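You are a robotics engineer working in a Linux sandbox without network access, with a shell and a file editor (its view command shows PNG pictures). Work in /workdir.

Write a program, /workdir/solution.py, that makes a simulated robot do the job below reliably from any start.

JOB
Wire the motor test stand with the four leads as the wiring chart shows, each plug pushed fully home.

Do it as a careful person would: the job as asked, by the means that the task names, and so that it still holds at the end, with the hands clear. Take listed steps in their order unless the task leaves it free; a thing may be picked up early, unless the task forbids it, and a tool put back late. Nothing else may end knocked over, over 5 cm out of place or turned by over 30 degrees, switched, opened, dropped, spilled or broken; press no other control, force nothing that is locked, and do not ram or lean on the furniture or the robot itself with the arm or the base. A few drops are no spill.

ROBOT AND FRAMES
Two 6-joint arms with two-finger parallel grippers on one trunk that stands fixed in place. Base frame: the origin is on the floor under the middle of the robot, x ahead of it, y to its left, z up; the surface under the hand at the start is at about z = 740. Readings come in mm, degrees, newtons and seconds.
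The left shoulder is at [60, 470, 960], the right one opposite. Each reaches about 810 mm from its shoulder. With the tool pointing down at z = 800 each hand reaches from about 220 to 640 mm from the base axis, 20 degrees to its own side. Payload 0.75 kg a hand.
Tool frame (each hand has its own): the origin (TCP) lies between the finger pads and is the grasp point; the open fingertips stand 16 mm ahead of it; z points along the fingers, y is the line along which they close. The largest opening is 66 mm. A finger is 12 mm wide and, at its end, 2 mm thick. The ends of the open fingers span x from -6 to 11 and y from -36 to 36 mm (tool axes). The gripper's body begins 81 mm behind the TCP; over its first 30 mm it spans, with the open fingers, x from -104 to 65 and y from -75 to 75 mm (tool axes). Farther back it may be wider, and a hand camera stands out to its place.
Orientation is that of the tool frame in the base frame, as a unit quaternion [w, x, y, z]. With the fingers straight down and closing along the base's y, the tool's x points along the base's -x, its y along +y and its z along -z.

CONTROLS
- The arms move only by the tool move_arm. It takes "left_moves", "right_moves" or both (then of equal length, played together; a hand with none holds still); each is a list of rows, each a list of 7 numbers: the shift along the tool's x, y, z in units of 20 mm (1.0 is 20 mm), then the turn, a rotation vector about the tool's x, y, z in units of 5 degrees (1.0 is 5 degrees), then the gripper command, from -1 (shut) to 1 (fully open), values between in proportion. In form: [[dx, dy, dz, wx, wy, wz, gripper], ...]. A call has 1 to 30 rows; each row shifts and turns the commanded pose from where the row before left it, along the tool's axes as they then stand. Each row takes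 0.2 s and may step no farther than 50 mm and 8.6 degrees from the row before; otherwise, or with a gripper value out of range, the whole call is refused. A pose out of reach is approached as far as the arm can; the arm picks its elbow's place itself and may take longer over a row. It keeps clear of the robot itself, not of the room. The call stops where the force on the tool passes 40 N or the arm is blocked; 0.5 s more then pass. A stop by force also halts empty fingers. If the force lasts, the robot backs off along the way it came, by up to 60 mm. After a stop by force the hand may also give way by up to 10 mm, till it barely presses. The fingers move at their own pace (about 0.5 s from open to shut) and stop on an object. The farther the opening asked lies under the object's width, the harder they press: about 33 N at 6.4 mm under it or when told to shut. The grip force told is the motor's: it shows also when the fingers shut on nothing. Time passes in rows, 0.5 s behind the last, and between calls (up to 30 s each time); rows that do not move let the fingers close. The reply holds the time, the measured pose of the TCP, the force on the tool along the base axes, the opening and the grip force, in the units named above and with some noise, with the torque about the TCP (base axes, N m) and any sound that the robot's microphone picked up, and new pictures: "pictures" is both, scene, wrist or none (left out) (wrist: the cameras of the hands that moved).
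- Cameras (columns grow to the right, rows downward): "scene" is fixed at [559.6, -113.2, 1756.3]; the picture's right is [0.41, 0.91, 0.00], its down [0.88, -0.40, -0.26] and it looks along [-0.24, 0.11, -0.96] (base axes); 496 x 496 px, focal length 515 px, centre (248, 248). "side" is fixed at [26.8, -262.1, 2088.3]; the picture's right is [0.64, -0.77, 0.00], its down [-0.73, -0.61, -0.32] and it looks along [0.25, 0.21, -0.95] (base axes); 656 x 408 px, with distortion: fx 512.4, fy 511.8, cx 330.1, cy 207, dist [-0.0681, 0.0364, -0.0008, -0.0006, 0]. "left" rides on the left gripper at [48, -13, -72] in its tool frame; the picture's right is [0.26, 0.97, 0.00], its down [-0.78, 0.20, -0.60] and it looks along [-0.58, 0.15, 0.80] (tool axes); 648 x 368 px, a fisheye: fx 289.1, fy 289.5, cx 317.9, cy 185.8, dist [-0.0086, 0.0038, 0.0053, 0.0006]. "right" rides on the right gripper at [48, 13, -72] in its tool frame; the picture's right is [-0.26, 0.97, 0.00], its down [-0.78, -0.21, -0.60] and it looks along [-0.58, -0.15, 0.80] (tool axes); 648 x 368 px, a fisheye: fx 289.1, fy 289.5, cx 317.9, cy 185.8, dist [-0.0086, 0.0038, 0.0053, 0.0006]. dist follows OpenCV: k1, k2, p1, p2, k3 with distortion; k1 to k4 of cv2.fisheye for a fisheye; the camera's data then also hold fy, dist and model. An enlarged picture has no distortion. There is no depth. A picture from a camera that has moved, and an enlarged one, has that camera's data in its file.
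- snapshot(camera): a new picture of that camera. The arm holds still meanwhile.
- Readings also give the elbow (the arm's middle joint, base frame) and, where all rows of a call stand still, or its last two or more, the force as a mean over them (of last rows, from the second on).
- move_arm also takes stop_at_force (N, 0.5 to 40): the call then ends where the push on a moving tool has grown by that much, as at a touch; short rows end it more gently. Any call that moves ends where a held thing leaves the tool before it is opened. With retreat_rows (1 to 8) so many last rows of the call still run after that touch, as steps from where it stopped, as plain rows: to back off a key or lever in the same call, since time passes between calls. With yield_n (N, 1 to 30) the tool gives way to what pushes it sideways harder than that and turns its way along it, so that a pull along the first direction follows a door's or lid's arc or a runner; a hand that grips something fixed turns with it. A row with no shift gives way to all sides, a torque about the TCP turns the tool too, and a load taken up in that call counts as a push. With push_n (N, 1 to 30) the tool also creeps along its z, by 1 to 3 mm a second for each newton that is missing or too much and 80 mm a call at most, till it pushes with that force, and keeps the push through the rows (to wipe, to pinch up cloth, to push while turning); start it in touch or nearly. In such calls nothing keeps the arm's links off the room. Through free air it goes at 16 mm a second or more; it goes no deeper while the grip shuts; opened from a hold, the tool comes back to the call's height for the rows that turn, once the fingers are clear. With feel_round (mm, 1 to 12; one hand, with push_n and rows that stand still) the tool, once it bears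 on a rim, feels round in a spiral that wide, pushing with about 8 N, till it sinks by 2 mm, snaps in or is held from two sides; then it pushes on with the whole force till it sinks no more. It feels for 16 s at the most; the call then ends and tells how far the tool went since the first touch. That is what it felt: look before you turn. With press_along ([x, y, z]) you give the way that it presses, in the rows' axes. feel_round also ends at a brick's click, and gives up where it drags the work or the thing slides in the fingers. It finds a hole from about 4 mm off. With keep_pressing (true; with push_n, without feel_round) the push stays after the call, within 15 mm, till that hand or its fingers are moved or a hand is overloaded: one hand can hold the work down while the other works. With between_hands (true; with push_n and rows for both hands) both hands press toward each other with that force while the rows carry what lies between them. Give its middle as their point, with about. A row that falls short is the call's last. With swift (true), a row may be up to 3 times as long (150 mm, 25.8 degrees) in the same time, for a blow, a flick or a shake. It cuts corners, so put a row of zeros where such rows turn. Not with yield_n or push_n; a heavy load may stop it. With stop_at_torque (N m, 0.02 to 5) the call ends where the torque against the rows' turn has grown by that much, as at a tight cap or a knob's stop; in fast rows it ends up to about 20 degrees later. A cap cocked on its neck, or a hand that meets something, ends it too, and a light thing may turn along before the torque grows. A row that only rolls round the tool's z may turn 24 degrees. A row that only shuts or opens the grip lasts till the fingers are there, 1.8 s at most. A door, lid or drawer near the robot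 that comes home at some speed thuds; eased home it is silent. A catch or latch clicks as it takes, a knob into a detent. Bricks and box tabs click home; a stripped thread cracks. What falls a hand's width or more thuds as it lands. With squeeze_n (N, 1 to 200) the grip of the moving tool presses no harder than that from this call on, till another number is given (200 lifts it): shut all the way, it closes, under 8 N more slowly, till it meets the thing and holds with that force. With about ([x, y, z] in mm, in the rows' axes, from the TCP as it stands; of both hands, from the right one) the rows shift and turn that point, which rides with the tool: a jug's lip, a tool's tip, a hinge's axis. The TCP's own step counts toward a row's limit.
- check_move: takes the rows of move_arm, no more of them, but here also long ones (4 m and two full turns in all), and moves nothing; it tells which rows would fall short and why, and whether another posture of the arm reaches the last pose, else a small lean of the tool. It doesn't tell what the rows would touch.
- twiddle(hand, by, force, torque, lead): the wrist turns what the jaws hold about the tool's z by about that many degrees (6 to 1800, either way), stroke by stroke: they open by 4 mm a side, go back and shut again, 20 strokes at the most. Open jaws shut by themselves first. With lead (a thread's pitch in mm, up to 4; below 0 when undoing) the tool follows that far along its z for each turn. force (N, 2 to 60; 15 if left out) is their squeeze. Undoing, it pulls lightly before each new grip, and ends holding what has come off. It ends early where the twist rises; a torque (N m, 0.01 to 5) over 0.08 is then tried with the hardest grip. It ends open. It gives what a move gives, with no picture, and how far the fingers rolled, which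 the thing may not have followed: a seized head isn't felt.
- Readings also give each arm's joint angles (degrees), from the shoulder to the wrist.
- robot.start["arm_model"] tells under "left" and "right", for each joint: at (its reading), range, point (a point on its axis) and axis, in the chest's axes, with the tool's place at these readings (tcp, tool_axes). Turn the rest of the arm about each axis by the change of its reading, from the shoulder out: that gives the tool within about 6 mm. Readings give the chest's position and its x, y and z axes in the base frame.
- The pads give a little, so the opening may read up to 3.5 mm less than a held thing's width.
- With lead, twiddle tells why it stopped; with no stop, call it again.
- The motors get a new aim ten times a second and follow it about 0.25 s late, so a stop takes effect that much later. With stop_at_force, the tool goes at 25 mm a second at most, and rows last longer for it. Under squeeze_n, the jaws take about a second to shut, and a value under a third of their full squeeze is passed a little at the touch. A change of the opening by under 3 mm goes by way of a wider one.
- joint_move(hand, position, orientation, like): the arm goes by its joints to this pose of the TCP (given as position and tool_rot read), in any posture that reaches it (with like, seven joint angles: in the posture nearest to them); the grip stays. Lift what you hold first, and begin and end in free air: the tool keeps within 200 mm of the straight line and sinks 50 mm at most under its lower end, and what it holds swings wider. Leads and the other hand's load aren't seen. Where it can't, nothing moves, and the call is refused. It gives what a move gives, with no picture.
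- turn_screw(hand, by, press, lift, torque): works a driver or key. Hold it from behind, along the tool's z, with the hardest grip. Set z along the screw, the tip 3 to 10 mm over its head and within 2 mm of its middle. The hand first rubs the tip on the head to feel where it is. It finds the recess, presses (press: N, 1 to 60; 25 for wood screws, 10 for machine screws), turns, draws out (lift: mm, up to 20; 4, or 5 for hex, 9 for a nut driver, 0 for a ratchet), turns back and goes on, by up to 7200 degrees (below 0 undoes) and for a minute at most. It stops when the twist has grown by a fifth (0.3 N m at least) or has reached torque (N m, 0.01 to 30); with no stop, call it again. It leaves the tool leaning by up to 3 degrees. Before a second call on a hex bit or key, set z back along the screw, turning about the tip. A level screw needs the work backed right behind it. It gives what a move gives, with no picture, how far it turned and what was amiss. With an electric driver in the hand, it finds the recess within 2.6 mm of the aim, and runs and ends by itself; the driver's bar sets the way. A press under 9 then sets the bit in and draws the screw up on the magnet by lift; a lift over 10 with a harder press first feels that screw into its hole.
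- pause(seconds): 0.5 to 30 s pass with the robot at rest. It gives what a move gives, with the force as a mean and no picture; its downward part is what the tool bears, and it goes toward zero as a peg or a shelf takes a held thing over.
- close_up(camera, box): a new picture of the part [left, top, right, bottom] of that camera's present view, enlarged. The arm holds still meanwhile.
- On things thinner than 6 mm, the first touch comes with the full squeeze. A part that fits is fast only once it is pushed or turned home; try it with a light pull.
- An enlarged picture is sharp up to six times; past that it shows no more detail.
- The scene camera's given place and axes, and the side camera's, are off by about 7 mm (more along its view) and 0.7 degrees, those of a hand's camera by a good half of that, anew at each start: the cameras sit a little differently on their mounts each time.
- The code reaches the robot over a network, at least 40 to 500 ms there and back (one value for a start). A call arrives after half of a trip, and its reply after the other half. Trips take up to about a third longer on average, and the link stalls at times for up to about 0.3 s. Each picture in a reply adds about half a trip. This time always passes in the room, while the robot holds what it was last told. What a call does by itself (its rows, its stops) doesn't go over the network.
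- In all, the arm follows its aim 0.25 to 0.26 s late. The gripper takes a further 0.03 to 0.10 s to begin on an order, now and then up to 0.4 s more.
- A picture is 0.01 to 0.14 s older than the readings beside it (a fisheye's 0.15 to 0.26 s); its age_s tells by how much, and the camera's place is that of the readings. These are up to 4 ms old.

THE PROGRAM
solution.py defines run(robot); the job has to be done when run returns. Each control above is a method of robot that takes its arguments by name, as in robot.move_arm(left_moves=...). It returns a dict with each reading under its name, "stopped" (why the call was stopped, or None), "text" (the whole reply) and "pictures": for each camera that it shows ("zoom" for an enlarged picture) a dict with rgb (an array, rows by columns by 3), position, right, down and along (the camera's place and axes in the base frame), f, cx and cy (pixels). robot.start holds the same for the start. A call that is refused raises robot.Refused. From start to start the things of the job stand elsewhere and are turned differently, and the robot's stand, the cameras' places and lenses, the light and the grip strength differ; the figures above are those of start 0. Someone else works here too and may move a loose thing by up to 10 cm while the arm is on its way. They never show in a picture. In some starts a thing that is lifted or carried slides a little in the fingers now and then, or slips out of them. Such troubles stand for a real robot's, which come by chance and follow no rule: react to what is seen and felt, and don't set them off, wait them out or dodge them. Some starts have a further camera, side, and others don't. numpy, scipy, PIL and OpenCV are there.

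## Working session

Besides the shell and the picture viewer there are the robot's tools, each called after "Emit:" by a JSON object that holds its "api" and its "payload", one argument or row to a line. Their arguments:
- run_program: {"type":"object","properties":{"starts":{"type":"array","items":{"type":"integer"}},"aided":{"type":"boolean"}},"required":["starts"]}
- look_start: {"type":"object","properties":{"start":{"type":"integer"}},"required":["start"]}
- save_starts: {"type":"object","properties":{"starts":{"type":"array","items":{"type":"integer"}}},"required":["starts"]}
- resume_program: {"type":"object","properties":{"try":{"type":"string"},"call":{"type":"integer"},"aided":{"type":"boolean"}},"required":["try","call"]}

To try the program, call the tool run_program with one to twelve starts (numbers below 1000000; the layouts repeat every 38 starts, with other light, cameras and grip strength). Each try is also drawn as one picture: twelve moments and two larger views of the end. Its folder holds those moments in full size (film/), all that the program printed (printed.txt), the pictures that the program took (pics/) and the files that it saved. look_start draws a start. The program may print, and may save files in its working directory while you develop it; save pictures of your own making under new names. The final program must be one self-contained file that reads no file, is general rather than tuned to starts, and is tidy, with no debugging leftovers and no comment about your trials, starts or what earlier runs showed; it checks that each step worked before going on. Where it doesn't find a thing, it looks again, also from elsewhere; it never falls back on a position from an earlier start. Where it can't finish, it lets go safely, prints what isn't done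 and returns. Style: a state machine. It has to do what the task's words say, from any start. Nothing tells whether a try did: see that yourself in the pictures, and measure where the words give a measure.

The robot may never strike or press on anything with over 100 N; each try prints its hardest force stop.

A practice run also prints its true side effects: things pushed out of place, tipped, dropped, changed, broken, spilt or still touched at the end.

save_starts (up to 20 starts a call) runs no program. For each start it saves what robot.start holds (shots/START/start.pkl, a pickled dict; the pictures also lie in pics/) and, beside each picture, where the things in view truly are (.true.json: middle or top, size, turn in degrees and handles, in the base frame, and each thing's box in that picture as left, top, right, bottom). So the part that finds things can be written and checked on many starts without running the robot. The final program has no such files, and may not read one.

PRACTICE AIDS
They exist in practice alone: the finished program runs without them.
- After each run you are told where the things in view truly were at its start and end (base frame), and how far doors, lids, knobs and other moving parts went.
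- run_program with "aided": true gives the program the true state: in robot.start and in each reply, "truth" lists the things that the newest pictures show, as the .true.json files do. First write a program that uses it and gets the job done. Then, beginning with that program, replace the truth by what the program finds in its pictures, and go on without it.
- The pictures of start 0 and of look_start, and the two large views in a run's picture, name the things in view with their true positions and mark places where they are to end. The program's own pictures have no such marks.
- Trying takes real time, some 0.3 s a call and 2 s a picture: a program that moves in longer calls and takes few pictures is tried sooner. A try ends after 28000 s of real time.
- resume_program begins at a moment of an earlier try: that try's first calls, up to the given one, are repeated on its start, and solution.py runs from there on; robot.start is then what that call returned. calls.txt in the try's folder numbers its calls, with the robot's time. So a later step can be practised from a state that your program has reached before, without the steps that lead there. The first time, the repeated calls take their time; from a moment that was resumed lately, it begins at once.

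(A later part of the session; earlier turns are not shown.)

Emit:
{"api": "run_program", "payload": {
  "starts": [284,285,286,287,288,289,290,291]
}}

```text
start 284: the program ran to its end; ended at 1408 s after 1200 calls; force stops 0; side effects: none; picture: runs/057_start284/film.png
truly, at the start (base frame, mm): orange lead middle [456.0, -91.0, 745.0]; orange plug middle [442.0, 112.0, 750.0], turned 4.0 degrees; orange plug middle [468.0, -293.0, 750.0], turned -176.0 degrees; grey lead middle [412.0, 189.0, 746.0]; grey plug middle [258.0, 224.0, 748.0], turned 104.0 degrees; grey plug middle [486.0, 42.0, 748.0], turned -167.0 degrees; yellow lead middle [387.0, 12.0, 743.0]; yellow plug middle [455.0, 256.0, 748.0], turned -13.0 degrees; yellow plug middle [330.0, -234.0, 748.0], turned 169.0 degrees; green lead middle [397.0, 150.0, 744.0]; green plug middle [384.0, 462.0, 747.0], turned 2.0 degrees; green plug middle [412.0, -162.0, 747.0], turned -177.0 degrees; wiring chart middle [770.0, 81.0, 873.0], turned -91.0 degrees
truly, at the end (base frame, mm): orange lead middle [412.0, -26.0, 763.0]; orange plug middle [519.0, 55.0, 776.0], turned -90.0 degrees; orange plug middle [519.0, -105.0, 776.0], turned -90.0 degrees; grey lead middle [443.0, 317.0, 755.0]; grey plug middle [518.0, 370.0, 776.0], turned -90.0 degrees; grey plug middle [498.0, 168.0, 748.0], turned 18.0 degrees; yellow lead middle [403.0, -26.0, 756.0]; yellow plug middle [519.0, 115.0, 776.0], turned -90.0 degrees; yellow plug middle [519.0, -165.0, 776.0], turned -90.0 degrees; green lead middle [394.0, -19.0, 754.0]; green plug middle [518.0, 175.0, 776.0], turned -90.0 degrees; green plug middle [518.0, -225.0, 776.0], turned -90.0 degrees
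Not done: the grey plug is not home in the servo drive.

start 285: the program ran to its end; ended at 889 s after 661 calls; force stops 0; side effects: none; picture: runs/057_start285/film.png
truly, at the start (base frame, mm): orange lead middle [392.0, -78.0, 745.0]; orange plug middle [404.0, 125.0, 750.0], turned -4.0 degrees; orange plug middle [376.0, -280.0, 750.0], turned 176.0 degrees; grey lead middle [405.0, 191.0, 744.0]; grey plug middle [364.0, 368.0, 748.0], turned 13.0 degrees; grey plug middle [444.0, 13.0, 748.0], turned -167.0 degrees; yellow lead middle [311.0, -151.0, 743.0]; yellow plug middle [316.0, 102.0, 748.0], turned -2.0 degrees; yellow plug middle [302.0, -404.0, 748.0], turned 178.0 degrees; green lead middle [327.0, 77.0, 743.0]; green plug middle [320.0, 389.0, 747.0], turned 1.0 degrees; green plug middle [331.0, -235.0, 747.0], turned -179.0 degrees; wiring chart middle [730.0, 61.0, 873.0], turned -89.0 degrees
truly, at the end (base frame, mm): orange lead middle [362.0, -76.0, 763.0]; orange plug middle [469.0, 5.0, 776.0], turned -90.0 degrees; orange plug middle [469.0, -155.0, 776.0], turned -89.0 degrees; grey lead middle [371.0, 251.0, 760.0]; grey plug middle [468.0, 320.0, 776.0], turned -90.0 degrees; grey plug middle [468.0, 185.0, 776.0], turned -90.0 degrees; yellow lead middle [351.0, -75.0, 756.0]; yellow plug middle [469.0, 65.0, 776.0], turned -90.0 degrees; yellow plug middle [469.0, -215.0, 776.0], turned -90.0 degrees; green lead middle [337.0, -78.0, 755.0]; green plug middle [468.0, 125.0, 776.0], turned -90.0 degrees; green plug middle [469.0, -275.0, 776.0], turned -90.0 degrees
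All eight plugs are home.

start 286: the program ran to its end; ended at 900 s after 718 calls; force stops 0; side effects: none; picture: runs/057_start286/film.png
truly, at the start (base frame, mm): orange lead middle [486.0, -181.0, 745.0]; orange plug middle [492.0, 22.0, 750.0], turned -2.0 degrees; orange plug middle [477.0, -383.0, 750.0], turned 178.0 degrees; grey lead middle [468.0, 252.0, 744.0]; grey plug middle [503.0, 431.0, 748.0], turned -11.0 degrees; grey plug middle [435.0, 72.0, 748.0], turned 170.0 degrees; yellow lead middle [447.0, -44.0, 743.0]; yellow plug middle [477.0, 207.0, 748.0], turned -8.0 degrees; yellow plug middle [414.0, -295.0, 748.0], turned 173.0 degrees; green lead middle [325.0, -71.0, 743.0]; green plug middle [352.0, 240.0, 747.0], turned -5.0 degrees; green plug middle [294.0, -382.0, 747.0], turned 175.0 degrees
truly, at the end (base frame, mm): orange lead middle [412.0, -75.0, 762.0]; orange plug middle [519.0, 5.0, 776.0], turned -90.0 degrees; orange plug middle [519.0, -155.0, 776.0], turned -90.0 degrees; grey lead middle [420.0, 254.0, 763.0]; grey plug middle [518.0, 320.0, 776.0], turned -90.0 degrees; grey plug middle [518.0, 185.0, 776.0], turned -90.0 degrees; yellow lead middle [402.0, -75.0, 756.0]; yellow plug middle [519.0, 65.0, 776.0], turned -90.0 degrees; yellow plug middle [519.0, -215.0, 776.0], turned -89.0 degrees; green lead middle [387.0, -77.0, 755.0]; green plug middle [518.0, 125.0, 776.0], turned -90.0 degrees; green plug middle [518.0, -275.0, 776.0], turned -90.0 degrees
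All eight plugs are home.

start 287: the program ran to its end; ended at 932 s after 646 calls; force stops 0; side effects: none; picture: runs/057_start287/film.png
truly, at the start (base frame, mm): orange lead middle [377.0, -104.0, 747.0]; orange plug middle [416.0, 96.0, 750.0], turned -11.0 degrees; orange plug middle [338.0, -303.0, 750.0], turned 171.0 degrees; grey lead middle [372.0, 248.0, 744.0]; grey plug middle [441.0, 417.0, 748.0], turned -21.0 degrees; grey plug middle [284.0, 89.0, 748.0], turned 148.0 degrees; yellow lead middle [259.0, -92.0, 743.0]; yellow plug middle [256.0, 161.0, 748.0], turned 0.0 degrees; yellow plug middle [258.0, -345.0, 748.0], turned -180.0 degrees; green lead middle [355.0, -58.0, 743.0]; green plug middle [294.0, 249.0, 747.0], turned 11.0 degrees; green plug middle [416.0, -364.0, 747.0], turned -169.0 degrees; wiring chart middle [723.0, 14.0, 873.0], turned -92.0 degrees
truly, at the end (base frame, mm): orange lead middle [362.0, -75.0, 763.0]; orange plug middle [469.0, 5.0, 776.0], turned -90.0 degrees; orange plug middle [469.0, -155.0, 776.0], turned -90.0 degrees; grey lead middle [370.0, 255.0, 763.0]; grey plug middle [468.0, 320.0, 776.0], turned -90.0 degrees; grey plug middle [468.0, 185.0, 776.0], turned -90.0 degrees; yellow lead middle [351.0, -74.0, 756.0]; yellow plug middle [469.0, 65.0, 776.0], turned -90.0 degrees; yellow plug middle [469.0, -215.0, 776.0], turned -90.0 degrees; green lead middle [338.0, -79.0, 754.0]; green plug middle [468.0, 125.0, 776.0], turned -90.0 degrees; green plug middle [469.0, -275.0, 776.0], turned -90.0 degrees
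All eight plugs are home.

start 288: the program ran to its end; ended at 822 s after 756 calls; force stops 0; side effects: none; picture: runs/057_start288/film.png
truly, at the start (base frame, mm): orange lead middle [392.0, -149.0, 745.0]; orange plug middle [416.0, 53.0, 750.0], turned -7.0 degrees; orange plug middle [364.0, -350.0, 750.0], turned 173.0 degrees; grey lead middle [374.0, 81.0, 744.0]; grey plug middle [429.0, 255.0, 748.0], turned -18.0 degrees; grey plug middle [315.0, -91.0, 749.0], turned 161.0 degrees; yellow lead middle [265.0, -56.0, 743.0]; yellow plug middle [345.0, 183.0, 748.0], turned -21.0 degrees; yellow plug middle [200.0, -301.0, 748.0], turned 167.0 degrees; green lead middle [325.0, 70.0, 743.0]; green plug middle [301.0, 382.0, 747.0], turned 4.0 degrees; green plug middle [344.0, -242.0, 747.0], turned -177.0 degrees; wiring chart middle [726.0, 51.0, 873.0], turned -87.0 degrees
truly, at the end (base frame, mm): orange lead middle [362.0, -76.0, 763.0]; orange plug middle [469.0, 5.0, 776.0], turned -90.0 degrees; orange plug middle [469.0, -155.0, 776.0], turned -90.0 degrees; grey lead middle [370.0, 253.0, 762.0]; grey plug middle [468.0, 320.0, 776.0], turned -90.0 degrees; grey plug middle [468.0, 185.0, 776.0], turned -90.0 degrees; yellow lead middle [351.0, -81.0, 757.0]; yellow plug middle [469.0, 65.0, 776.0], turned -90.0 degrees; yellow plug middle [469.0, -215.0, 776.0], turned -90.0 degrees; green lead middle [342.0, -79.0, 755.0]; green plug middle [468.0, 125.0, 776.0], turned -90.0 degrees; green plug middle [469.0, -275.0, 776.0], turned -90.0 degrees
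All eight plugs are home.

start 289: the program ran to its end; ended at 902 s after 697 calls; force stops 0; side effects: none; picture: runs/057_start289/film.png
truly, at the start (base frame, mm): orange lead middle [321.0, -61.0, 745.0]; orange plug middle [322.0, 142.0, 750.0], turned 0.0 degrees; orange plug middle [322.0, -264.0, 750.0], turned -179.0 degrees; grey lead middle [353.0, 83.0, 744.0]; grey plug middle [367.0, 265.0, 748.0], turned -5.0 degrees; grey plug middle [339.0, -99.0, 748.0], turned 177.0 degrees; yellow lead middle [238.0, -105.0, 743.0]; yellow plug middle [280.0, 144.0, 748.0], turned -9.0 degrees; yellow plug middle [196.0, -354.0, 748.0], turned 174.0 degrees; green lead middle [220.0, 83.0, 744.0]; green plug middle [279.0, 386.0, 747.0], turned -4.0 degrees; green plug middle [238.0, -215.0, 750.0], turned -157.0 degrees
truly, at the end (base frame, mm): orange lead middle [362.0, -74.0, 763.0]; orange plug middle [469.0, 5.0, 776.0], turned -91.0 degrees; orange plug middle [469.0, -155.0, 776.0], turned -90.0 degrees; grey lead middle [370.0, 253.0, 763.0]; grey plug middle [468.0, 320.0, 776.0], turned -90.0 degrees; grey plug middle [468.0, 185.0, 776.0], turned -90.0 degrees; yellow lead middle [351.0, -70.0, 758.0]; yellow plug middle [469.0, 65.0, 776.0], turned -90.0 degrees; yellow plug middle [469.0, -215.0, 776.0], turned -90.0 degrees; green lead middle [340.0, -87.0, 755.0]; green plug middle [468.0, 125.0, 776.0], turned -90.0 degrees; green plug middle [469.0, -275.0, 776.0], turned -90.0 degrees
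All eight plugs are home.

start 290: the program ran to its end; ended at 805 s after 735 calls; force stops 1, the hardest at 40 N; side effects: none; picture: runs/057_start290/film.png
truly, at the start (base frame, mm): orange lead middle [406.0, -104.0, 745.0]; orange plug middle [424.0, 99.0, 750.0], turned -6.0 degrees; orange plug middle [390.0, -306.0, 750.0], turned 177.0 degrees; grey lead middle [444.0, 77.0, 744.0]; grey plug middle [405.0, 255.0, 748.0], turned 12.0 degrees; grey plug middle [477.0, -103.0, 748.0], turned -169.0 degrees; yellow lead middle [307.0, -134.0, 743.0]; yellow plug middle [325.0, 119.0, 748.0], turned -4.0 degrees; yellow plug middle [287.0, -386.0, 748.0], turned 176.0 degrees; green lead middle [354.0, -60.0, 743.0]; green plug middle [337.0, 251.0, 747.0], turned 4.0 degrees; green plug middle [364.0, -372.0, 747.0], turned -172.0 degrees
truly, at the end (base frame, mm): orange lead middle [412.0, -125.0, 762.0]; orange plug middle [519.0, -45.0, 776.0], turned -90.0 degrees; orange plug middle [519.0, -205.0, 776.0], turned -90.0 degrees; grey lead middle [420.0, 203.0, 762.0]; grey plug middle [518.0, 270.0, 776.0], turned -90.0 degrees; grey plug middle [518.0, 135.0, 776.0], turned -90.0 degrees; yellow lead middle [401.0, -125.0, 756.0]; yellow plug middle [519.0, 15.0, 776.0], turned -90.0 degrees; yellow plug middle [519.0, -265.0, 776.0], turned -90.0 degrees; green lead middle [387.0, -127.0, 755.0]; green plug middle [518.0, 75.0, 776.0], turned -90.0 degrees; green plug middle [518.0, -325.0, 776.0], turned -90.0 degrees
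All eight plugs are home.

start 291: the program ran to its end; ended at 1034 s after 705 calls; force stops 0; side effects: none; picture: runs/057_start291/film.png
truly, at the start (base frame, mm): orange lead middle [479.0, -273.0, 745.0]; orange plug middle [464.0, -71.0, 750.0], turned -1.0 degrees; orange plug middle [523.0, -471.0, 750.0], turned -162.0 degrees; grey lead middle [492.0, 209.0, 744.0]; grey plug middle [481.0, 391.0, 748.0], turned 3.0 degrees; grey plug middle [500.0, 26.0, 748.0], turned -177.0 degrees; yellow lead middle [336.0, -38.0, 743.0]; yellow plug middle [362.0, 213.0, 748.0], turned -3.0 degrees; yellow plug middle [310.0, -289.0, 748.0], turned 175.0 degrees; green lead middle [328.0, -7.0, 744.0]; green plug middle [285.0, 303.0, 747.0], turned 9.0 degrees; green plug middle [382.0, -315.0, 747.0], turned -171.0 degrees
truly, at the end (base frame, mm): orange lead middle [412.0, -126.0, 762.0]; orange plug middle [519.0, -45.0, 776.0], turned -90.0 degrees; orange plug middle [519.0, -205.0, 776.0], turned -89.0 degrees; grey lead middle [420.0, 205.0, 762.0]; grey plug middle [518.0, 270.0, 776.0], turned -90.0 degrees; grey plug middle [518.0, 135.0, 776.0], turned -90.0 degrees; yellow lead middle [401.0, -120.0, 757.0]; yellow plug middle [519.0, 15.0, 776.0], turned -90.0 degrees; yellow plug middle [519.0, -265.0, 776.0], turned -90.0 degrees; green lead middle [391.0, -138.0, 755.0]; green plug middle [518.0, 75.0, 776.0], turned -90.0 degrees; green plug middle [518.0, -325.0, 776.0], turned -90.0 degrees
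All eight plugs are home.
```

```bash
cd /workdir && cat runs/057_start284/printed.txt | tail -30; ls runs/057_start284 runs/057_start284/film; ls runs/057_start284/pics | wc -l; cat sheet.py; wc -l runs/057_start284/calls.txt; head -c 1500 runs/057_start284/calls.txt
```

```text
Not done: the grey plug is not home in the servo drive.
runs/057_start284:
calls.txt
film
film.png
pics
printed.txt
solution.py

runs/057_start284/film:
00_0s.png
01_48s.png
02_86s.png
03_139s.png
04_218s.png
05_338s.png
06_471s.png
07_648s.png
08_799s.png
09_986s.png
10_1154s.png
11_1408s.png
666
import glob,cv2,numpy as np,os,sys
run,a,b,step,size=sys.argv[1],*map(int,sys.argv[2:6])
fs=sorted(glob.glob(f'runs/{run}/pics/*_zoom.png'),key=lambda f:int(os.path.basename(f).split('_')[0]))
fs=[f for f in fs if a<=int(os.path.basename(f).split('_')[0])<=b][::step]
ims=[cv2.putText(cv2.resize(cv2.imread(f),(size,size),interpolation=cv2.INTER_AREA),os.path.basename(f).split('_')[0],(3,14),0,.5,(0,0,255),2) for f in fs]
n=1280//size
ims+=[ims[0]*0]*(-len(ims)%n)
cv2.imwrite('v/a.png',np.vstack([np.hstack(ims[i:i+n]) for i in range(0,len(ims),n)]))
print(len(fs))
1200 runs/057_start284/calls.txt
1 1.8 s move_arm
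2 4.0 s move_arm
3 5.1 s pause
4 5.2 s close_up
5 6.3 s pause
6 6.4 s close_up
7 7.7 s pause
8 7.8 s close_up
9 8.9 s pause
10 9.0 s close_up
11 10.6 s move_arm
12 11.7 s pause
13 11.8 s close_up
14 15.0 s move_arm
15 16.1 s pause
16 16.1 s close_up
17 19.6 s move_arm
18 21.0 s move_arm
19 22.1 s pause
20 22.2 s close_up
21 25.4 s move_arm
22 26.5 s pause
23 26.6 s close_up
24 29.6 s move_arm
25 30.7 s pause
26 30.8 s close_up
27 33.1 s move_arm
28 34.2 s pause
29 34.3 s close_up
30 36.6 s move_arm
31 37.7 s pause
32 37.8 s close_up
33 41.4 s move_arm
34 42.5 s pause
35 42.6 s close_up
36 45.5 s move_arm
37 47.3 s move_arm
38 48.4 s pause
39 48.5 s close_up
40 51.2 s move_arm
41 52.3 s pause
42 52.4 s close_up
43 57.1 s move_arm
44 58.1 s pause
45 58.2 s close_up
46 62.2 s move_arm
47 63.2 s pause
48 63.6 s close_up
49 65.7 s move_arm
50 66.8 s pause
51 66.9 s close_up
52 70.2 s move_arm
53 71.3 s pause
54 71.4 s close_up
55 74.2 s move_arm
56 75.3 s pause
57 75.4 s close_up
58 77.0 s move_arm
59 78.1 s pause
60 78.2 s close_up
61 80.7 s move_arm
62 81.7 s pause
63 81.8 s close_up
64 83.6 s move_arm
65 84.7 s pause
66 84.8 s close_up
67 85.9 s move_arm
68 88.1 s move_arm
69 89.2 s pause
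70 89.3 s close_up
71 90.9 s move_arm
72 92.0 s pause
73 92.1 s close_up
74 94.5 s move_arm
75 95.5 s pause
76 95.6 s close_up
77 97.2 s move_arm
78 98.3 s pause
79 98.4 s close_up
80 100.1 s move_arm
81 102.3 s move_arm
82 103.3 s pause
83 103.4 s close_up
84 108.2 s move_arm
```

View /workdir/runs/057_start284/film.png

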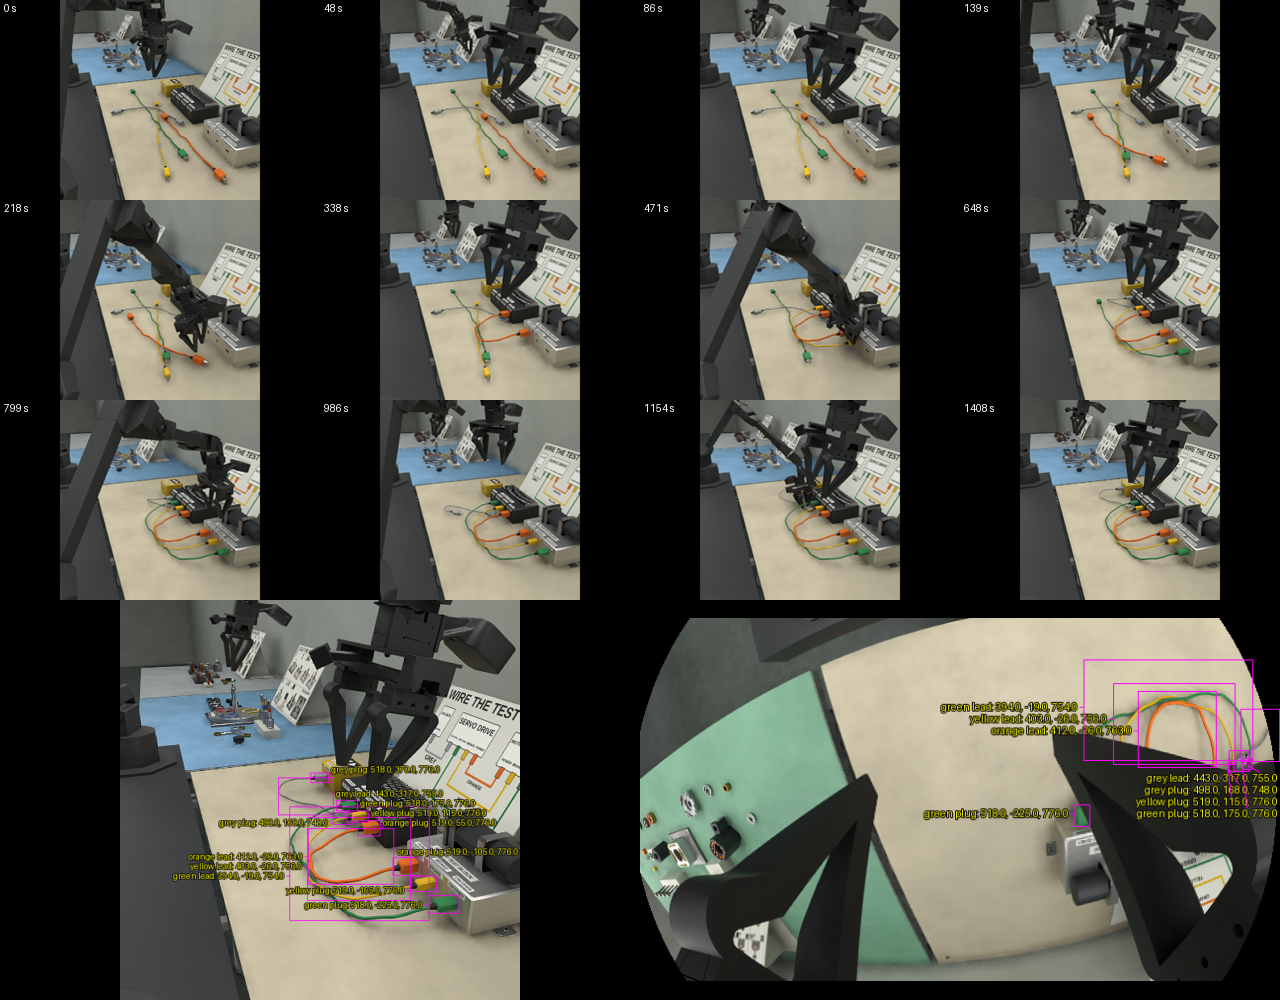

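```bash
cd /workdir && awk '$2>760' runs/057_start284/calls.txt | grep close_up | awk '{printf "%s:%s ", $1,$2}'; echo; python sheet.py 057_start284 640 1200 3 160
```

```text
679:761.8 682:765.0 685:767.7 688:771.1 691:774.1 694:777.7 697:781.3 700:784.0 703:786.6 706:789.6 710:797.0 713:799.8 716:802.6 719:806.2 722:808.9 725:812.2 728:815.0 732:819.4 735:822.3 738:825.9 741:828.5 744:832.3 747:835.1 750:838.4 753:841.1 757:846.1 759:847.5 762:851.0 765:853.8 768:858.1 771:860.8 774:864.1 777:866.6 781:871.7 783:873.2 786:876.7 789:879.5 797:899.0 799:900.3 802:903.8 805:906.5 809:911.3 812:914.2 815:917.6 818:920.4 821:924.8 824:927.4 826:928.9 829:932.3 832:935.0 836:939.9 839:942.4 842:945.6 845:948.4 858:973.2 861:976.0 864:979.3 867:982.0 871:987.0 873:988.4 876:991.8 879:994.5 883:999.5 887:1004.1 892:1009.1 897:1014.2 900:1018.7 904:1022.0 907:1024.8 910:1027.5 913:1030.3 916:1033.2 919:1035.9 922:1038.7 925:1041.4 928:1044.2 931:1047.0 937:1053.7 940:1056.1 943:1059.0 946:1061.9 949:1065.3 952:1068.3 955:1071.1 958:1073.9 962:1081.0 965:1083.8 968:1086.3 971:1089.6 974:1092.4 977:1095.7 980:1098.6 984:1102.8 987:1105.5 990:1109.0 993:1111.7 996:1115.1 999:1117.8 1002:1121.3 1005:1124.0 1009:1129.1 1011:1130.4 1014:1133.8 1017:1136.5 1021:1141.5 1025:1149.4 1035:1165.0 1039:1173.0 1044:1181.8 1048:1187.2 1058:1200.5 1062:1208.4 1071:1222.8 1075:1228.0 1085:1240.7 1089:1248.7 1099:1264.4 1103:1269.8 1113:1282.5 1117:1290.6 1127:1306.2 1131:1314.3 1140:1328.9 1144:1334.5 1154:1347.1 1158:1355.1 1168:1370.3 1171:1373.8 1174:1376.7 1177:1379.5 1180:1383.5 1183:1386.7 1186:1389.4 1189:1392.4 1193:1399.7 1196:1402.6 1199:1405.4 
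50
```

```bash
cd /workdir && wc -l parts/*.py && cat parts/p7*.py
```

```text
   34 parts/dev.py
  118 parts/p1_geometry.py
  122 parts/p2_models.py
  226 parts/p3_fit.py
  149 parts/p4_find.py
  265 parts/p5_arm.py
  347 parts/p6_plan.py
  569 parts/p7_job.py
 1830 total
# ---------------------------------------------------------------------------- the job

PUSHES = (3, 6, 9, 11, 13, 13, 15, 17)
"""The forces with which a plug is pressed, one after the other, till it is home."""
CARRY_LEVEL = SOCKET_LEVEL + 34
FARTHEST_ASIDE = 520
MOST_SURVEYS, MOST_NUDGES, MOST_MISSES, MOST_CHECKS, MOST_FAULTS = 4, 6, 5, 3, 4


def standing(x, y, yaw):
    return pose([x, y, SOCKET_LEVEL], yaw * Z)


def calibrate(hands, devices, views):
    """Finds the joints' offsets and the devices' poses that agree best with all views of the devices."""
    def misfit(values):
        offsets, places = dict(zip(hands, values[:12].reshape(2, 6))), dict(zip(devices, values[12:].reshape(-1, 3)))
        errors = [inv(standing(*places[name])) @ hand.chain.forward(joints + offsets[hand])[0] @ seen
                  for name, hand, joints, seen in views]
        weighted = [np.r_[error[:3, 3] / 2, turn_of(error) / 0.6] for error in errors]
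        return np.r_[np.ravel(weighted), values[:12] / np.tile([0.7] * 3 + [3] * 3, 2)]

    start = np.r_[np.zeros(12), np.ravel([(*frame[:2, 3], heading(frame)) for frame in devices.values()])]
    values = least_squares(misfit, start, loss="soft_l1", f_scale=2).x
    log("calibrated", values, "rms", np.sqrt((misfit(values) ** 2).mean()), len(views))  # dev
    for hand, offsets in zip(hands, values[:12].reshape(2, 6)):
        hand.correct(offsets)
    return {name: standing(*each) for name, each in zip(devices, values[12:].reshape(-1, 3))}


class Job:
    """The state machine. Each state is a method that returns the next one; the last returns None.

    prepare > find_devices > survey > choose > approach > choose > grasp > lift > carry > align > feed >
    push > release > choose ... > check > finish > report. The states rake, tug and lay_down put a plug
    where it is easier to take, unthread draws a lead out from among those that are plugged in, and
    withdraw and let_go lead back from a step that didn't work.
    """

    def __init__(self, robot):
        self.robot, self.hands = robot, [Hand(robot, side) for side in ("left", "right")]
        self.stand = None
        self.plugs, self.leads, self.plans = [], {}, {}  # the loose plugs, the leads' courses, the best grips
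        self.fresh = self.outdated = False  # whether nothing, or a whole lead, was moved since the last survey
        self.hand = self.grip = None  # the working hand and how it takes its plug
        self.expected = self.held = None  # that plug's pose on the table, and in the hand
        self.device = None  # its device's pose, as the working hand sees it
        self.joint_lead = None  # by how much the command leads the joints on the way into the socket
        self.searches = self.surveys = self.misses = self.checks = self.faults = 0

    def run(self):
        state = self.prepare
        while state:
            log("STATE", state.__name__)  # dev
            try:
                state = state()
            except (self.robot.Refused, cv2.error, ValueError) as fault:
                print(f"The step {state.__name__} was broken off: {fault}")
                state = self.after_fault()

    # ------------------------------------------------------------------------ helpers

    def after_fault(self):
        """The state that follows a refused call or a picture that couldn't be made out."""
        self.faults += 1
        if self.faults > MOST_FAULTS + 3:
            return self.report
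        if self.held is not None:
            return self.let_go if self.faults > MOST_FAULTS else self.withdraw if self.in_socket() else self.lay_down
        return self.finish if self.faults > MOST_FAULTS else self.choose if self.stand else self.prepare

    def park(self, hand):
        hand.set_opening(FULL_OPENING)
        hand.swing(view_pose([275, 370 * hand.sign, TABLE], 400, 0, -13))

    def use(self, hand):
        """Makes this the working hand, and takes the other out of the way."""
        if self.hand not in (None, hand):
            self.park(self.hand)
        self.hand = hand

    def view(self, hand, centre, distance, yaw, tilt, radius):
        self.use(hand)
        hand.set_opening(FULL_OPENING)
        hand.swing(view_pose(centre, distance, yaw, tilt))
        return hand.look(centre, radius)

    def rise(self):
        """Takes the open hand back along its fingers and then up, to where it can swing freely."""
        hand, self.held = self.hand, None
        across, along = hand.tool[:3, 1:3].T
        back = hand.chain.drawn_in(moved(hand.tool, 30 * unit(Z - across[2] * across - along)))
        hand.move(back, hand.chain.drawn_in(moved(back, max(0, TABLE + 150 - back[2, 3]) * Z)))

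    def drawn_back(self):
        """The working hand's pose, taken back from the devices as far as is needed to pass along them."""
        return moved(self.hand.tool, min(0, self.stand.front - 65 - self.hand.tool[0, 3]) * X)

    def holding(self):
        return self.hand.opening > (2.0 if self.grip.station == BOOT_STATION else self.grip.plug.size[0] - 6)

    def note_plug(self, plug):
        """Puts a plug on the list of loose ones, in place of an older sight of it."""
        self.plugs = [each for each in self.plugs if not plug.is_at(each)] + [plug]

    def twins(self, plug):
        """The loose plug at the other end of this one's lead, if one is known."""
        return [each for each in self.plugs if each.colour == plug.colour and each is not plug][:1]

    def pull(self, grip):
        """How far along y the plug of this grip has to be drawn before it is plugged in."""
        return sum(pull_for(self.stand, grip.socket, twin, self.leads) for twin in self.twins(grip.plug))

    def socket_for(self, plug):
        """The socket that this plug sticks in, else the free one on its side of the lead, or None."""
        twins = self.twins(plug)
        taken = [self.stand.holder(each) for each in twins]
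        free = [socket for socket in self.stand.pair(plug.colour) if not socket.home and socket not in taken]
        holder = self.stand.holder(plug)
        if holder or not free:
            return holder if holder in free else None
        on_left = plug.middle[1] > twins[0].middle[1] if twins else heading(plug.frame) > 0
        return free[-1 if on_left else 0]

    def postponement(self, grip):
        """Free plugs go first, and leads that won't come to lie over other plugs; a begun lead is finished.

        Of a lead's two ends, the one by which it has to be unthreaded goes first; else the one with the
        shorter way, so that it doesn't roll the other over.
        """
        right, left = self.stand.pair(grip.plug.colour)
        span = left.y - right.y
        others = [plug.middle for plug in self.plugs if plug.colour != grip.plug.colour]
        buried = sum(right.y - 40 < y < left.y + 40 and x > self.stand.front - 100 - span / 4 for x, y, _ in others)
        way = norm(grip.plug.middle - grip.socket.frame[:3, 3])
        order = -2 if right.home or left.home else 2 * buried + span / 150 + way / 500
        trouble = np.clip(grip.hindrance - 1.5, 0, 3.5) + 0.8 * len(grip.socket.failed)
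        other = self.stand.other_end(grip.socket)
        threaded = self.twins(grip.plug) and pull_for(self.stand, other, grip.plug, self.leads)
        return order + trouble + 8 * bool(threaded) + 0.2 * grip.direct - 1.0 * grip.plug.close

    @property
    def shape(self):
        return PLUGS[self.grip.plug.colour]

    @property
    def mouth(self):
        """The socket's pose, as the working hand sees it."""
        return self.device @ self.grip.socket.on_device

    def see_socket(self, radius=0):
        """Measures the held plug and its device. False if they aren't both seen well."""
        socket, hand = self.grip.socket, self.hand
        picture = hand.look(place(hand.tool @ self.held, (5 + radius) * X), 50 + radius)
        plug = fit_held(picture, socket.colour, self.held, inserted=self.tip()[0] > 2)
        device = fit_device(picture, socket.device, self.device, radius, 3, self.shape.screens(plug.frame, 1.5))
        if device.share() < 0.6:
            device = fit_device(picture, socket.device, self.device, 20, 8, self.shape.screens(plug.frame, 1.5))
        show(picture, [plug, device], "both")  # dev
        if plug.share() < 0.4 or device.share() < 0.5:
            return False
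        self.held, self.device = inv(picture.tool) @ plug.frame, device.frame
        log("REL", self.tip(), turn_of(inv(self.device) @ plug.frame), "held", self.held[:3, 3], turn_of(inv(self.grip.held()) @ self.held))  # dev
        return True

    def tip(self):
        """The held plug's tip in the socket's axes."""
        return place(inv(self.mouth) @ self.hand.tool @ self.held, self.shape.tip_length * X)

    def in_socket(self):
        return self.tip()[0] > -1 and norm(self.tip()[1:]) < 10

    def tool_for(self, tip):
        """The hand's pose that has the plug in line with the socket, with its tip here."""
        return self.mouth @ pose(tip - self.shape.tip_length * X) @ inv(self.held)

    def fits_socket(self):
        """Whether the hand can push the plug home, as it now holds it."""
        tool = self.tool_for((self.shape.tip_length + 1) * X)
        reached = self.hand.chain.posture(tool) is not None
        return reached and self.stand.clearance(tool, self.hand.opening) > 1 and tool[2, 2] < -0.66

    def press(self, force, advance):
        """Presses the plug along the socket's axis. Once the tip is in, the socket guides it sideways."""
        tip, length = self.tip(), self.shape.tip_length
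        target = self.tool_for(np.r_[min(tip[0] + advance, length + 0.5), tip[1:] * (tip[0] > 2)])
        point = place(self.hand.tool @ self.held, length * X)
        log("PRESS", force)  # dev
        return self.hand.press(target, self.joint_lead, force * self.device[:3, 0], point)

    def inspect(self, socket):
        """Looks at a socket and notes whether its plug is home; one that is only partly in is to be taken again."""
        colour, centre, partly_in = socket.colour, place(socket.frame, -5 * X), None
        body = PLUGS[colour].screens(socket.frame, 3)[:1]
        self.plugs = [each for each in self.plugs if self.stand.holder(each) is not socket]
        for distance, yaw in ((190, 0), (230, 20), (230, -20)):
            viewpoint = view_pose(centre, distance, yaw, 10)
            hand = max(self.hands, key=lambda each: each.chain.spare_reach(viewpoint) + 60 * (each is self.hand))
            picture = self.view(hand, centre, distance, yaw, 10, 60)
            device = fit_device(picture, socket.device, self.stand.devices[socket.device], 15, 8, body)
            starts = [device.frame @ socket.on_device @ pose(depth * X) for depth in (1, -3, -7)]
            fits = [fit_plug(picture, colour, start, (8, 0.5, 0.2, 1, 1, 1), inserted=True) for start in starts]
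            plug = max((Plug(colour, fit, picture, True) for fit in fits), key=Plug.quality)
            short = PLUGS[colour].home_depth - (inv(device.frame) @ plug.fit.frame)[0, 3]
            show(picture, [plug.fit, device], f"inspect {colour} {short:.2f} {plug.likeness:.2f}")  # dev
            seen = device.share() > 0.6 and plug.likeness > 0.4 and plug.fit.share() > 0.4
            socket.home, partly_in = seen and short < 0.5, plug if seen else partly_in
            if socket.home:
                return
        self.fresh = False
        if partly_in:
            partly_in.close = False
            self.note_plug(partly_in)

    def look_closely(self, expected):
        """The chosen plug, as its hand sees it from close above this pose, or None."""
        hand, middle = self.grip.hand, place(expected, MIDDLE)
        yaw = hand.chain.bearing(middle)
        tilts = [tilt for tilt in (-10, 0, 10, 20) if hand.chain.spare_reach(view_pose(middle, 270, yaw, tilt)) > 10]
        picture = self.view(hand, middle, 270, yaw, min(tilts, default=30), 80)
        return plug_near(picture, self.grip.plug.colour, expected, 75, self.stand.screens())

    def leads_in(self, picture, x, y):
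        """For each lead, the points on the table round (x, y) where this picture shows it."""
        grid = corners(np.arange(x - 130, min(x + 130, self.stand.front), 3), y + np.arange(-150, 150, 3), [TABLE + 4])
        grid = grid[picture.shows(grid) & ~picture.hidden(grid, self.stand.screens())]
        return {colour: grid[picture.values(picture.masks[colour], grid) > 0.6, :2] for colour in PLUGS}

    def plugs_in(self, picture):
        """What looks like a plug in this picture, for the leads that aren't done."""
        colours = [colour for colour in PLUGS if not all(socket.home for socket in self.stand.pair(colour))]
        return [plug_at(picture, colour, point) for colour in colours
                for point in thick_spots(picture, colour, self.stand.screens())
                if 160 < point[0] < self.stand.front + 60 and abs(point[1]) < 600]

    # ------------------------------------------------------------------------ states

    def prepare(self):
        """Both hands go aside, take the table's colour and find their cameras' true places."""
        for hand in self.hands:
            self.park(hand)
        for hand in self.hands:
            hand.white = np.median(hand.look([320, 330 * hand.sign, TABLE], 80).rgb.reshape(-1, 3), axis=0)
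            for yaw in (30, -30, 0):
                if hand.find_fingers():
                    break
                self.view(hand, [320, 330 * hand.sign, TABLE], 300, yaw, -13, 80)
        return self.find_devices

    def find_devices(self):
        """Searches the far side of the table, then views each device from several sides."""
        row, found, views = 505 + (0, 60, -60)[self.searches % 3], {}, []
        self.searches += 1

        def search(hand, picture, name, expected, radius):
            fit = fit_device(picture, name, expected, radius, 30)
            if fit.share() > 0.65 and has_paint(picture, name, fit.frame):
                show(picture, fit, name)  # dev
                views.append((name, hand, hand.joints, inv(picture.tool) @ fit.frame))
                if name not in found or fit.gain() > found[name].gain():
                    found[name] = fit

        def best(name):
            return standing(*found[name].frame[:2, 3], heading(found[name].frame))

        for hand, y in itertools.product(self.hands, (370, 120)):
            picture = self.view(hand, [row - 25, y * hand.sign, TABLE + 20], 390, 0, 12, 165)
            for name, aside in itertools.product(DEVICES, (-80, 0, 80)):
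                search(hand, picture, name, standing(row, y * hand.sign + aside, 0), 55)
        views.clear()
        sights = (0, 20, 280), (35, 32, 330), (-35, 32, 330)
        for hand, name, (yaw, tilt, distance) in itertools.product(self.hands[::-1], list(found), sights):
< truncated lines 282-295 >
        far, seen, leads = self.stand.front - 55, [], []
        for hand in sorted(self.hands, key=lambda each: each is not self.hand):
            for x, y, tilt in ((far, 120, 8), (275, 120, -13), (far, 370, 8), (275, 370, -13)):
                picture = self.view(hand, [x, y * hand.sign + aside, TABLE], 400, yaw, tilt, 160)
                leads.append(self.leads_in(picture, x, y * hand.sign + aside))
                here = self.plugs_in(picture)
                show(picture, [plug.fit for plug in here], "survey")  # dev
                seen += [plug for plug in here if plug.likeness > (0.45 if self.surveys else 0.6)]
        self.leads = {colour: np.concatenate([each[colour] for each in leads]) for colour in PLUGS}
        self.plugs, self.fresh, self.outdated = list(filter(self.stand.holder, self.plugs)), True, False
        for plug in sorted(seen, key=Plug.quality, reverse=True):
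            alike = [each for each in self.plugs if each.colour == plug.colour]
            room = sum(not socket.home for socket in self.stand.pair(plug.colour))
            if len(alike) < room and not any(map(plug.is_at, alike)):
                self.plugs.append(plug)
        self.surveys += 1
        log("PLUGS", *[f"\n     {p.colour} {p.middle} {heading(p.frame):.0f} {p.likeness:.2f}" for p in self.plugs])  # dev
        return self.choose

    def choose(self):
        """Picks the plug to take next, and how."""
        if not self.stand.wanting():
            return self.check
        if self.outdated:
            return self.survey
        wanted = [(plug, self.socket_for(plug)) for plug in self.plugs]
        wanted = [(plug, socket) for plug, socket in wanted if socket in self.stand.wanting()]
        self.plans = {key: self.plans[key] if key in self.plans else best_grip(self.stand, self.hands, *key)
                      for key in wanted}
        grip = min(filter(None, self.plans.values()), key=self.postponement, default=None)
        log_plans(self, grip)  # dev
        if grip is None:
            return self.survey if self.surveys < MOST_SURVEYS / 2 else self.tug if self.checks else self.check
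        if not (grip.direct or grip.plug.close or self.fresh):
            return self.survey
        self.grip, self.expected = grip, grip.plug.fit.frame
        self.plugs.remove(grip.plug)
        if not grip.plug.close:
            return self.approach
        self.use(grip.hand)
        grip.socket.tries += 1
        self.fresh, self.misses, self.surveys = False, 0, 0
        for each in self.plugs:
            each.close = False
        return self.rake if grip.rakes else self.grasp

    def approach(self):
        """Looks at the chosen plug from close above it; if it lies off the picture's middle, once more."""
        seen = self.look_closely(self.expected)
        if seen and norm((seen.middle - place(self.expected, MIDDLE))[:2]) > 35:
            seen = self.look_closely(seen.fit.frame) or seen
        if seen is None:
            return self.survey if self.surveys < MOST_SURVEYS else self.choose
        self.note_plug(seen)
        return self.choose

    def rake(self):
        """Sets the shut fingers down between the cable and the robot's plate, and draws the plug into the open."""
        grip, hand, frame = self.grip, self.hand, self.grip.plug.frame
        behind, slack = grip.tool(frame), BOOT_STATION - grip.station
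        grip.socket.places.append(frame[:3, 3])
        hand.set_opening(grip.opening)
        if hand.swing(moved(behind, 15 * X + 125 * Z)) and hand.move(moved(behind, 15 * X + 14 * Z)):
            hand.ease(moved(behind, 14 * Z))
            hand.ease(moved(hand.tool, (behind[2, 3] - hand.tool[2, 3]) * Z))
            hand.wipe(0 * X)
            hand.wipe((OPEN_TABLE + 0.6 * slack - hand.tool[0, 3]) * X - 0.3 * slack * frame[1, 0] * Y)
            hand.move(moved(hand.tool, 25 * Z - 5 * X))
            self.expected = moved(self.expected, 30 * X)
        self.rise()
        return self.approach

    def tug(self):
        """When no plug can be reached: takes a lead by its cable and swings it into the open."""
        for socket in sorted(self.stand.wanting(), key=lambda each: each.tries):
            ends = [plug.middle[:2] for plug in self.plugs if self.socket_for(plug) is socket]
            ends += [point for point in self.leads[socket.colour] if point[0] < ROBOT_PLATE[1, 0] + 25]
            way = ends and tug_for(self.stand, self.hands, socket, self.leads, ends[0])
            if way:
                break
        else:
            return self.survey if self.surveys < MOST_SURVEYS else self.check
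        hand, start, end = way
        self.use(hand)
        socket.tries, self.surveys = socket.tries + 2, 1
        log("TUG", socket.colour, start[:3, 3], heading(start), end[:3, 3], heading(end))  # dev
        hand.set_opening(CABLE_OPENING)
        if hand.swing(moved(start, 125 * Z)) and hand.move(moved(start, 14 * Z)) and hand.ease(start):
            hand.wipe(0 * X)
            hand.open_to(0)
            hand.move(moved(hand.tool, 20 * Z), end)
            hand.open_to(CABLE_OPENING)
        self.rise()
        return self.survey

    def grasp(self):
        """Brings the fingers round the plug, looking on the way, and shuts them."""
        grip, hand, plug = self.grip, self.hand, self.grip.plug
        near = grip.tool(plug.frame, 45)
        hand.set_opening(next((wide for wide in (52, 42) if self.stand.clearance(near, wide) > 8), grip.opening))
        if not (hand.swing(moved(near, 80 * Z)) and hand.move(near)):
            return self.let_go
        seen = plug_near(hand.look(plug.middle, 45), plug.colour, plug.fit.frame, 20, self.stand.screens())
        if seen is None or norm(seen.middle - plug.middle) > 15 or seen.frame[:3, 0] @ plug.frame[:3, 0] < 0.95:
            return self.let_go
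        if seen.on_side != plug.on_side:
            self.note_plug(seen)
            self.rise()
            return self.choose
        frame = seen.frame
        if not (hand.open_to(grip.opening) and hand.move(grip.tool(frame, 14)) and hand.ease(grip.tool(frame))):
            return self.let_go
        if grip.station != BOOT_STATION:
            closer = plug_near(hand.look(seen.middle, 40), plug.colour, seen.fit.frame, 0, [])
            if closer and closer.fit.share() > 0.5 and not closer.on_side and norm(closer.middle - seen.middle) < 6:
                frame = closer.frame
        if norm(hand.tool[:3, 3] - grip.tool(frame)[:3, 3]) > 1.3:
            hand.ease(grip.tool(frame))
        log("GRASP error", (inv(frame) @ hand.tool)[:3, 3] - grip.tool(np.eye(4))[:3, 3])  # dev
        hand.open_to(0)
        widest = 13 if grip.station == BOOT_STATION else plug.size[0] + (1.5 if grip.direct else 6)
        if not self.holding() or hand.opening > widest:
            return self.let_go
        self.held = pose((inv(hand.tool) @ grip.tool(frame))[:3, 3] * (1, 0, 1)) @ grip.held()
        self.device = self.stand.devices[grip.socket.device]
        return self.feed if self.stand.holder(plug) else self.lift

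    def lift(self):
        """Lifts the plug, first drawing it out from under any lead on it, and sees how it sits in the fingers."""
        hand, grip, frame = self.hand, self.grip, self.grip.plug.frame
        up, drawn = (grip.tool(frame, 1) - grip.tool(frame))[:3, 3], moved(hand.tool, 2 * Z - 35 * frame[:3, 0])
        start = drawn if grip.covered and self.stand.clearance(drawn, hand.opening) > 3 else hand.tool
        ways = [moved(start, 62 * way - back * frame[:3, 0]) for way in (up, Z) for back in (10, 0)]
        lifted = max(ways, key=lambda tool: min(10, self.stand.clearance(tool, hand.opening)))
        if not (hand.move(start, hand.chain.drawn_in(lifted)) and self.holding() and grip.direct):
            return self.lay_down
        picture = hand.look(place(hand.tool @ self.held, MIDDLE), 40)
        fit = fit_held(picture, grip.plug.colour, self.held)
        show(picture, fit, "held")  # dev
        if fit.share() < 0.4:
            return self.lay_down
        self.held = inv(picture.tool) @ fit.frame
        log("HELD", turn_of(inv(grip.held()) @ self.held), (inv(grip.held()) @ self.held)[:3, 3])  # dev
        if not self.fits_socket():
            return self.lay_down
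        return self.unthread if self.pull(grip) else self.carry

    def unthread(self):
        """Draws the lead lengthwise by the held plug: to the side as far as there is room, and then upward."""
        hand, pull, start = self.hand, self.pull(self.grip), self.drawn_back()
        x, y, _ = start[:3, 3]
        aside = np.clip(y + pull, -FARTHEST_ASIDE, FARTHEST_ASIDE) - y
        end = hand.chain.drawn_in(moved(start, (max(0, 330 - x), aside, min(1.3 * abs(pull - aside), 150))))
        log("UNTHREAD", pull, start[:3, 3], end[:3, 3])  # dev
        self.outdated = True
        return self.carry if hand.move(start, end) and self.holding() else self.lay_down

    def carry(self):
        """Takes the plug along the front of the devices, above the plugs in them, to its socket."""
        hand = self.hand
        ready = hand.chain.drawn_in(self.tool_for(np.array([-42, 0, CARRY_LEVEL - SOCKET_LEVEL])))
        return self.align if hand.move(self.drawn_back(), ready) and self.holding() else self.lay_down

    def align(self):
        """Lines the plug up before its socket, ending along the axis so that all joints lead that way."""
        hand = self.hand
        if not (self.see_socket(15) and self.fits_socket()
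                and hand.move(self.tool_for(-24 * X)) and hand.move(self.tool_for(-10 * X))):
            return self.lay_down
        return self.feed if self.holding() and self.see_socket() and hand.ease(self.tool_for(-3 * X)) else self.withdraw

    def feed(self):
        """Nudges the tip up to the socket's mouth without force, correcting its course at each step."""
        if not self.see_socket():
            return self.withdraw
        self.joint_lead = self.hand.lead_toward(self.device[:3, 0])
        for _ in range(MOST_NUDGES):
            self.press(0, max(1, -0.5 * self.tip()[0]))
            self.see_socket()
            depth, aside = self.tip()[0], norm(self.tip()[1:])
            if depth > -0.4 or (depth > -1.2 and aside < 1.2):
                break
        return self.push if self.holding() and (depth > 0.8 or aside < 2) else self.withdraw

    def push(self):
        """Presses the plug in, a little harder each time, till it has snapped in and goes no farther."""
        home, stops = self.shape.tip_length + self.shape.home_depth, 0
        for force in PUSHES:
            before = self.tip()[0]
            stops += not self.press(min(force, 10) if before > home - 0.8 else force, 1)
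            if not self.holding():
                return self.let_go
            self.see_socket()
            depth = self.tip()[0]
            seated, at_rim = force > 10 and home - 0.8 < depth < before + 0.3, force > 5 and depth < 0.8
            if seated or at_rim or stops > 1:
                break
        self.press(0, 0)
        return self.release if depth > home - 2.5 else self.withdraw

    def withdraw(self):
        """Draws a plug that didn't go in straight back, to line it up anew."""
        self.misses += 1
        if self.holding():
            self.hand.move(moved(self.hand.tool, -(self.tip()[0] + 30) * self.device[:3, 0]))
        if not self.holding() or self.in_socket():
            return self.let_go
        return self.align if self.misses < MOST_MISSES else self.lay_down

    def release(self):
        """Lets go of a plug in its socket, and makes sure that it is home."""
        self.hand.open_to(self.grip.loose_opening)
        self.rise()
        self.inspect(self.grip.socket)
        self.outdated |= self.stand.other_end(self.grip.socket).home
        return self.choose

    def lay_down(self):
        """Puts the held plug on the table, where it is easier to take or else where it came from."""
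        hand, grip, socket = self.hand, self.grip, self.grip.socket
        if not self.holding():
            return self.let_go
        if grip.turnover:
            socket.turnovers.append(grip.turnover)
        else:
            socket.places.append(grip.plug.frame[:3, 3])
        frame = resting_place(self.stand, self.hands, grip, self.held, other_leads(self.leads, socket.colour))
        frame = grip.plug.frame if frame is None else frame
        log("LAY at", frame[:3, 3], heading(frame))  # dev
        tool = frame @ inv(self.held)
        tool = moved(tool, max(1, TABLE + 2 - place(tool, hand_points(grip.loose_opening))[:, 2].min()) * Z)
        high = moved(self.drawn_back(), max(0, CARRY_LEVEL - (hand.tool @ self.held)[2, 3]) * Z)
        above = hand.chain.drawn_in(moved(tool, (CARRY_LEVEL - frame[2, 3]) * Z))
        if not (hand.move(high, above, moved(tool, 12 * Z)) and self.holding()):
            if self.holding():
                hand.move(moved(hand.tool, min(0, tool[2, 3] + 12 - hand.tool[2, 3]) * Z))
            return self.let_go
        hand.ease(tool)
        hand.open_to(grip.loose_opening)
        self.expected = pose(frame[:3, 3], heading(frame) * Z)
        self.rise()
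        socket.failed = socket.failed + [grip] if grip.direct else []
        return self.approach

    def let_go(self):
        """After a grip that failed or a plug that slipped out: opens, rises and looks for the plug again."""
        hand, grip = self.hand, self.grip
        if self.held is not None:
            last = hand.tool @ self.held
            fallen = pose([*last[:2, 3], TABLE + grip.plug.size[1] / 2], heading(last) * Z)
            self.expected = last if self.in_socket() else fallen
        hand.open_to(max(grip.opening, hand.opening))
        self.rise()
        grip.socket.failed.append(grip)
        return self.approach

    def check(self):
        """Looks at all sockets once more, as later work may have pulled a plug out."""
        self.checks, self.surveys = self.checks + 1, 0
        for socket in sorted(self.stand.sockets, key=lambda each: -each.y * self.hand.sign):
            self.inspect(socket)
        return self.choose if self.stand.wanting() and self.checks < MOST_CHECKS else self.finish

    def finish(self):
        """Takes the working hand clear of the stand."""
        if self.hand:
            self.park(self.hand)
        return self.report

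    def report(self):
        if self.stand is None:
            print("Not done: the devices were not all found, so no lead is plugged in.")
        elif all(socket.home for socket in self.stand.sockets):
            print("All eight plugs are home.")
        else:
            for socket in self.stand.sockets:
                if not socket.home:
                    print(f"Not done: the {socket.colour} plug is not home in the {socket.device}.")
        return None


def run(robot):
    Job(robot).run()
```

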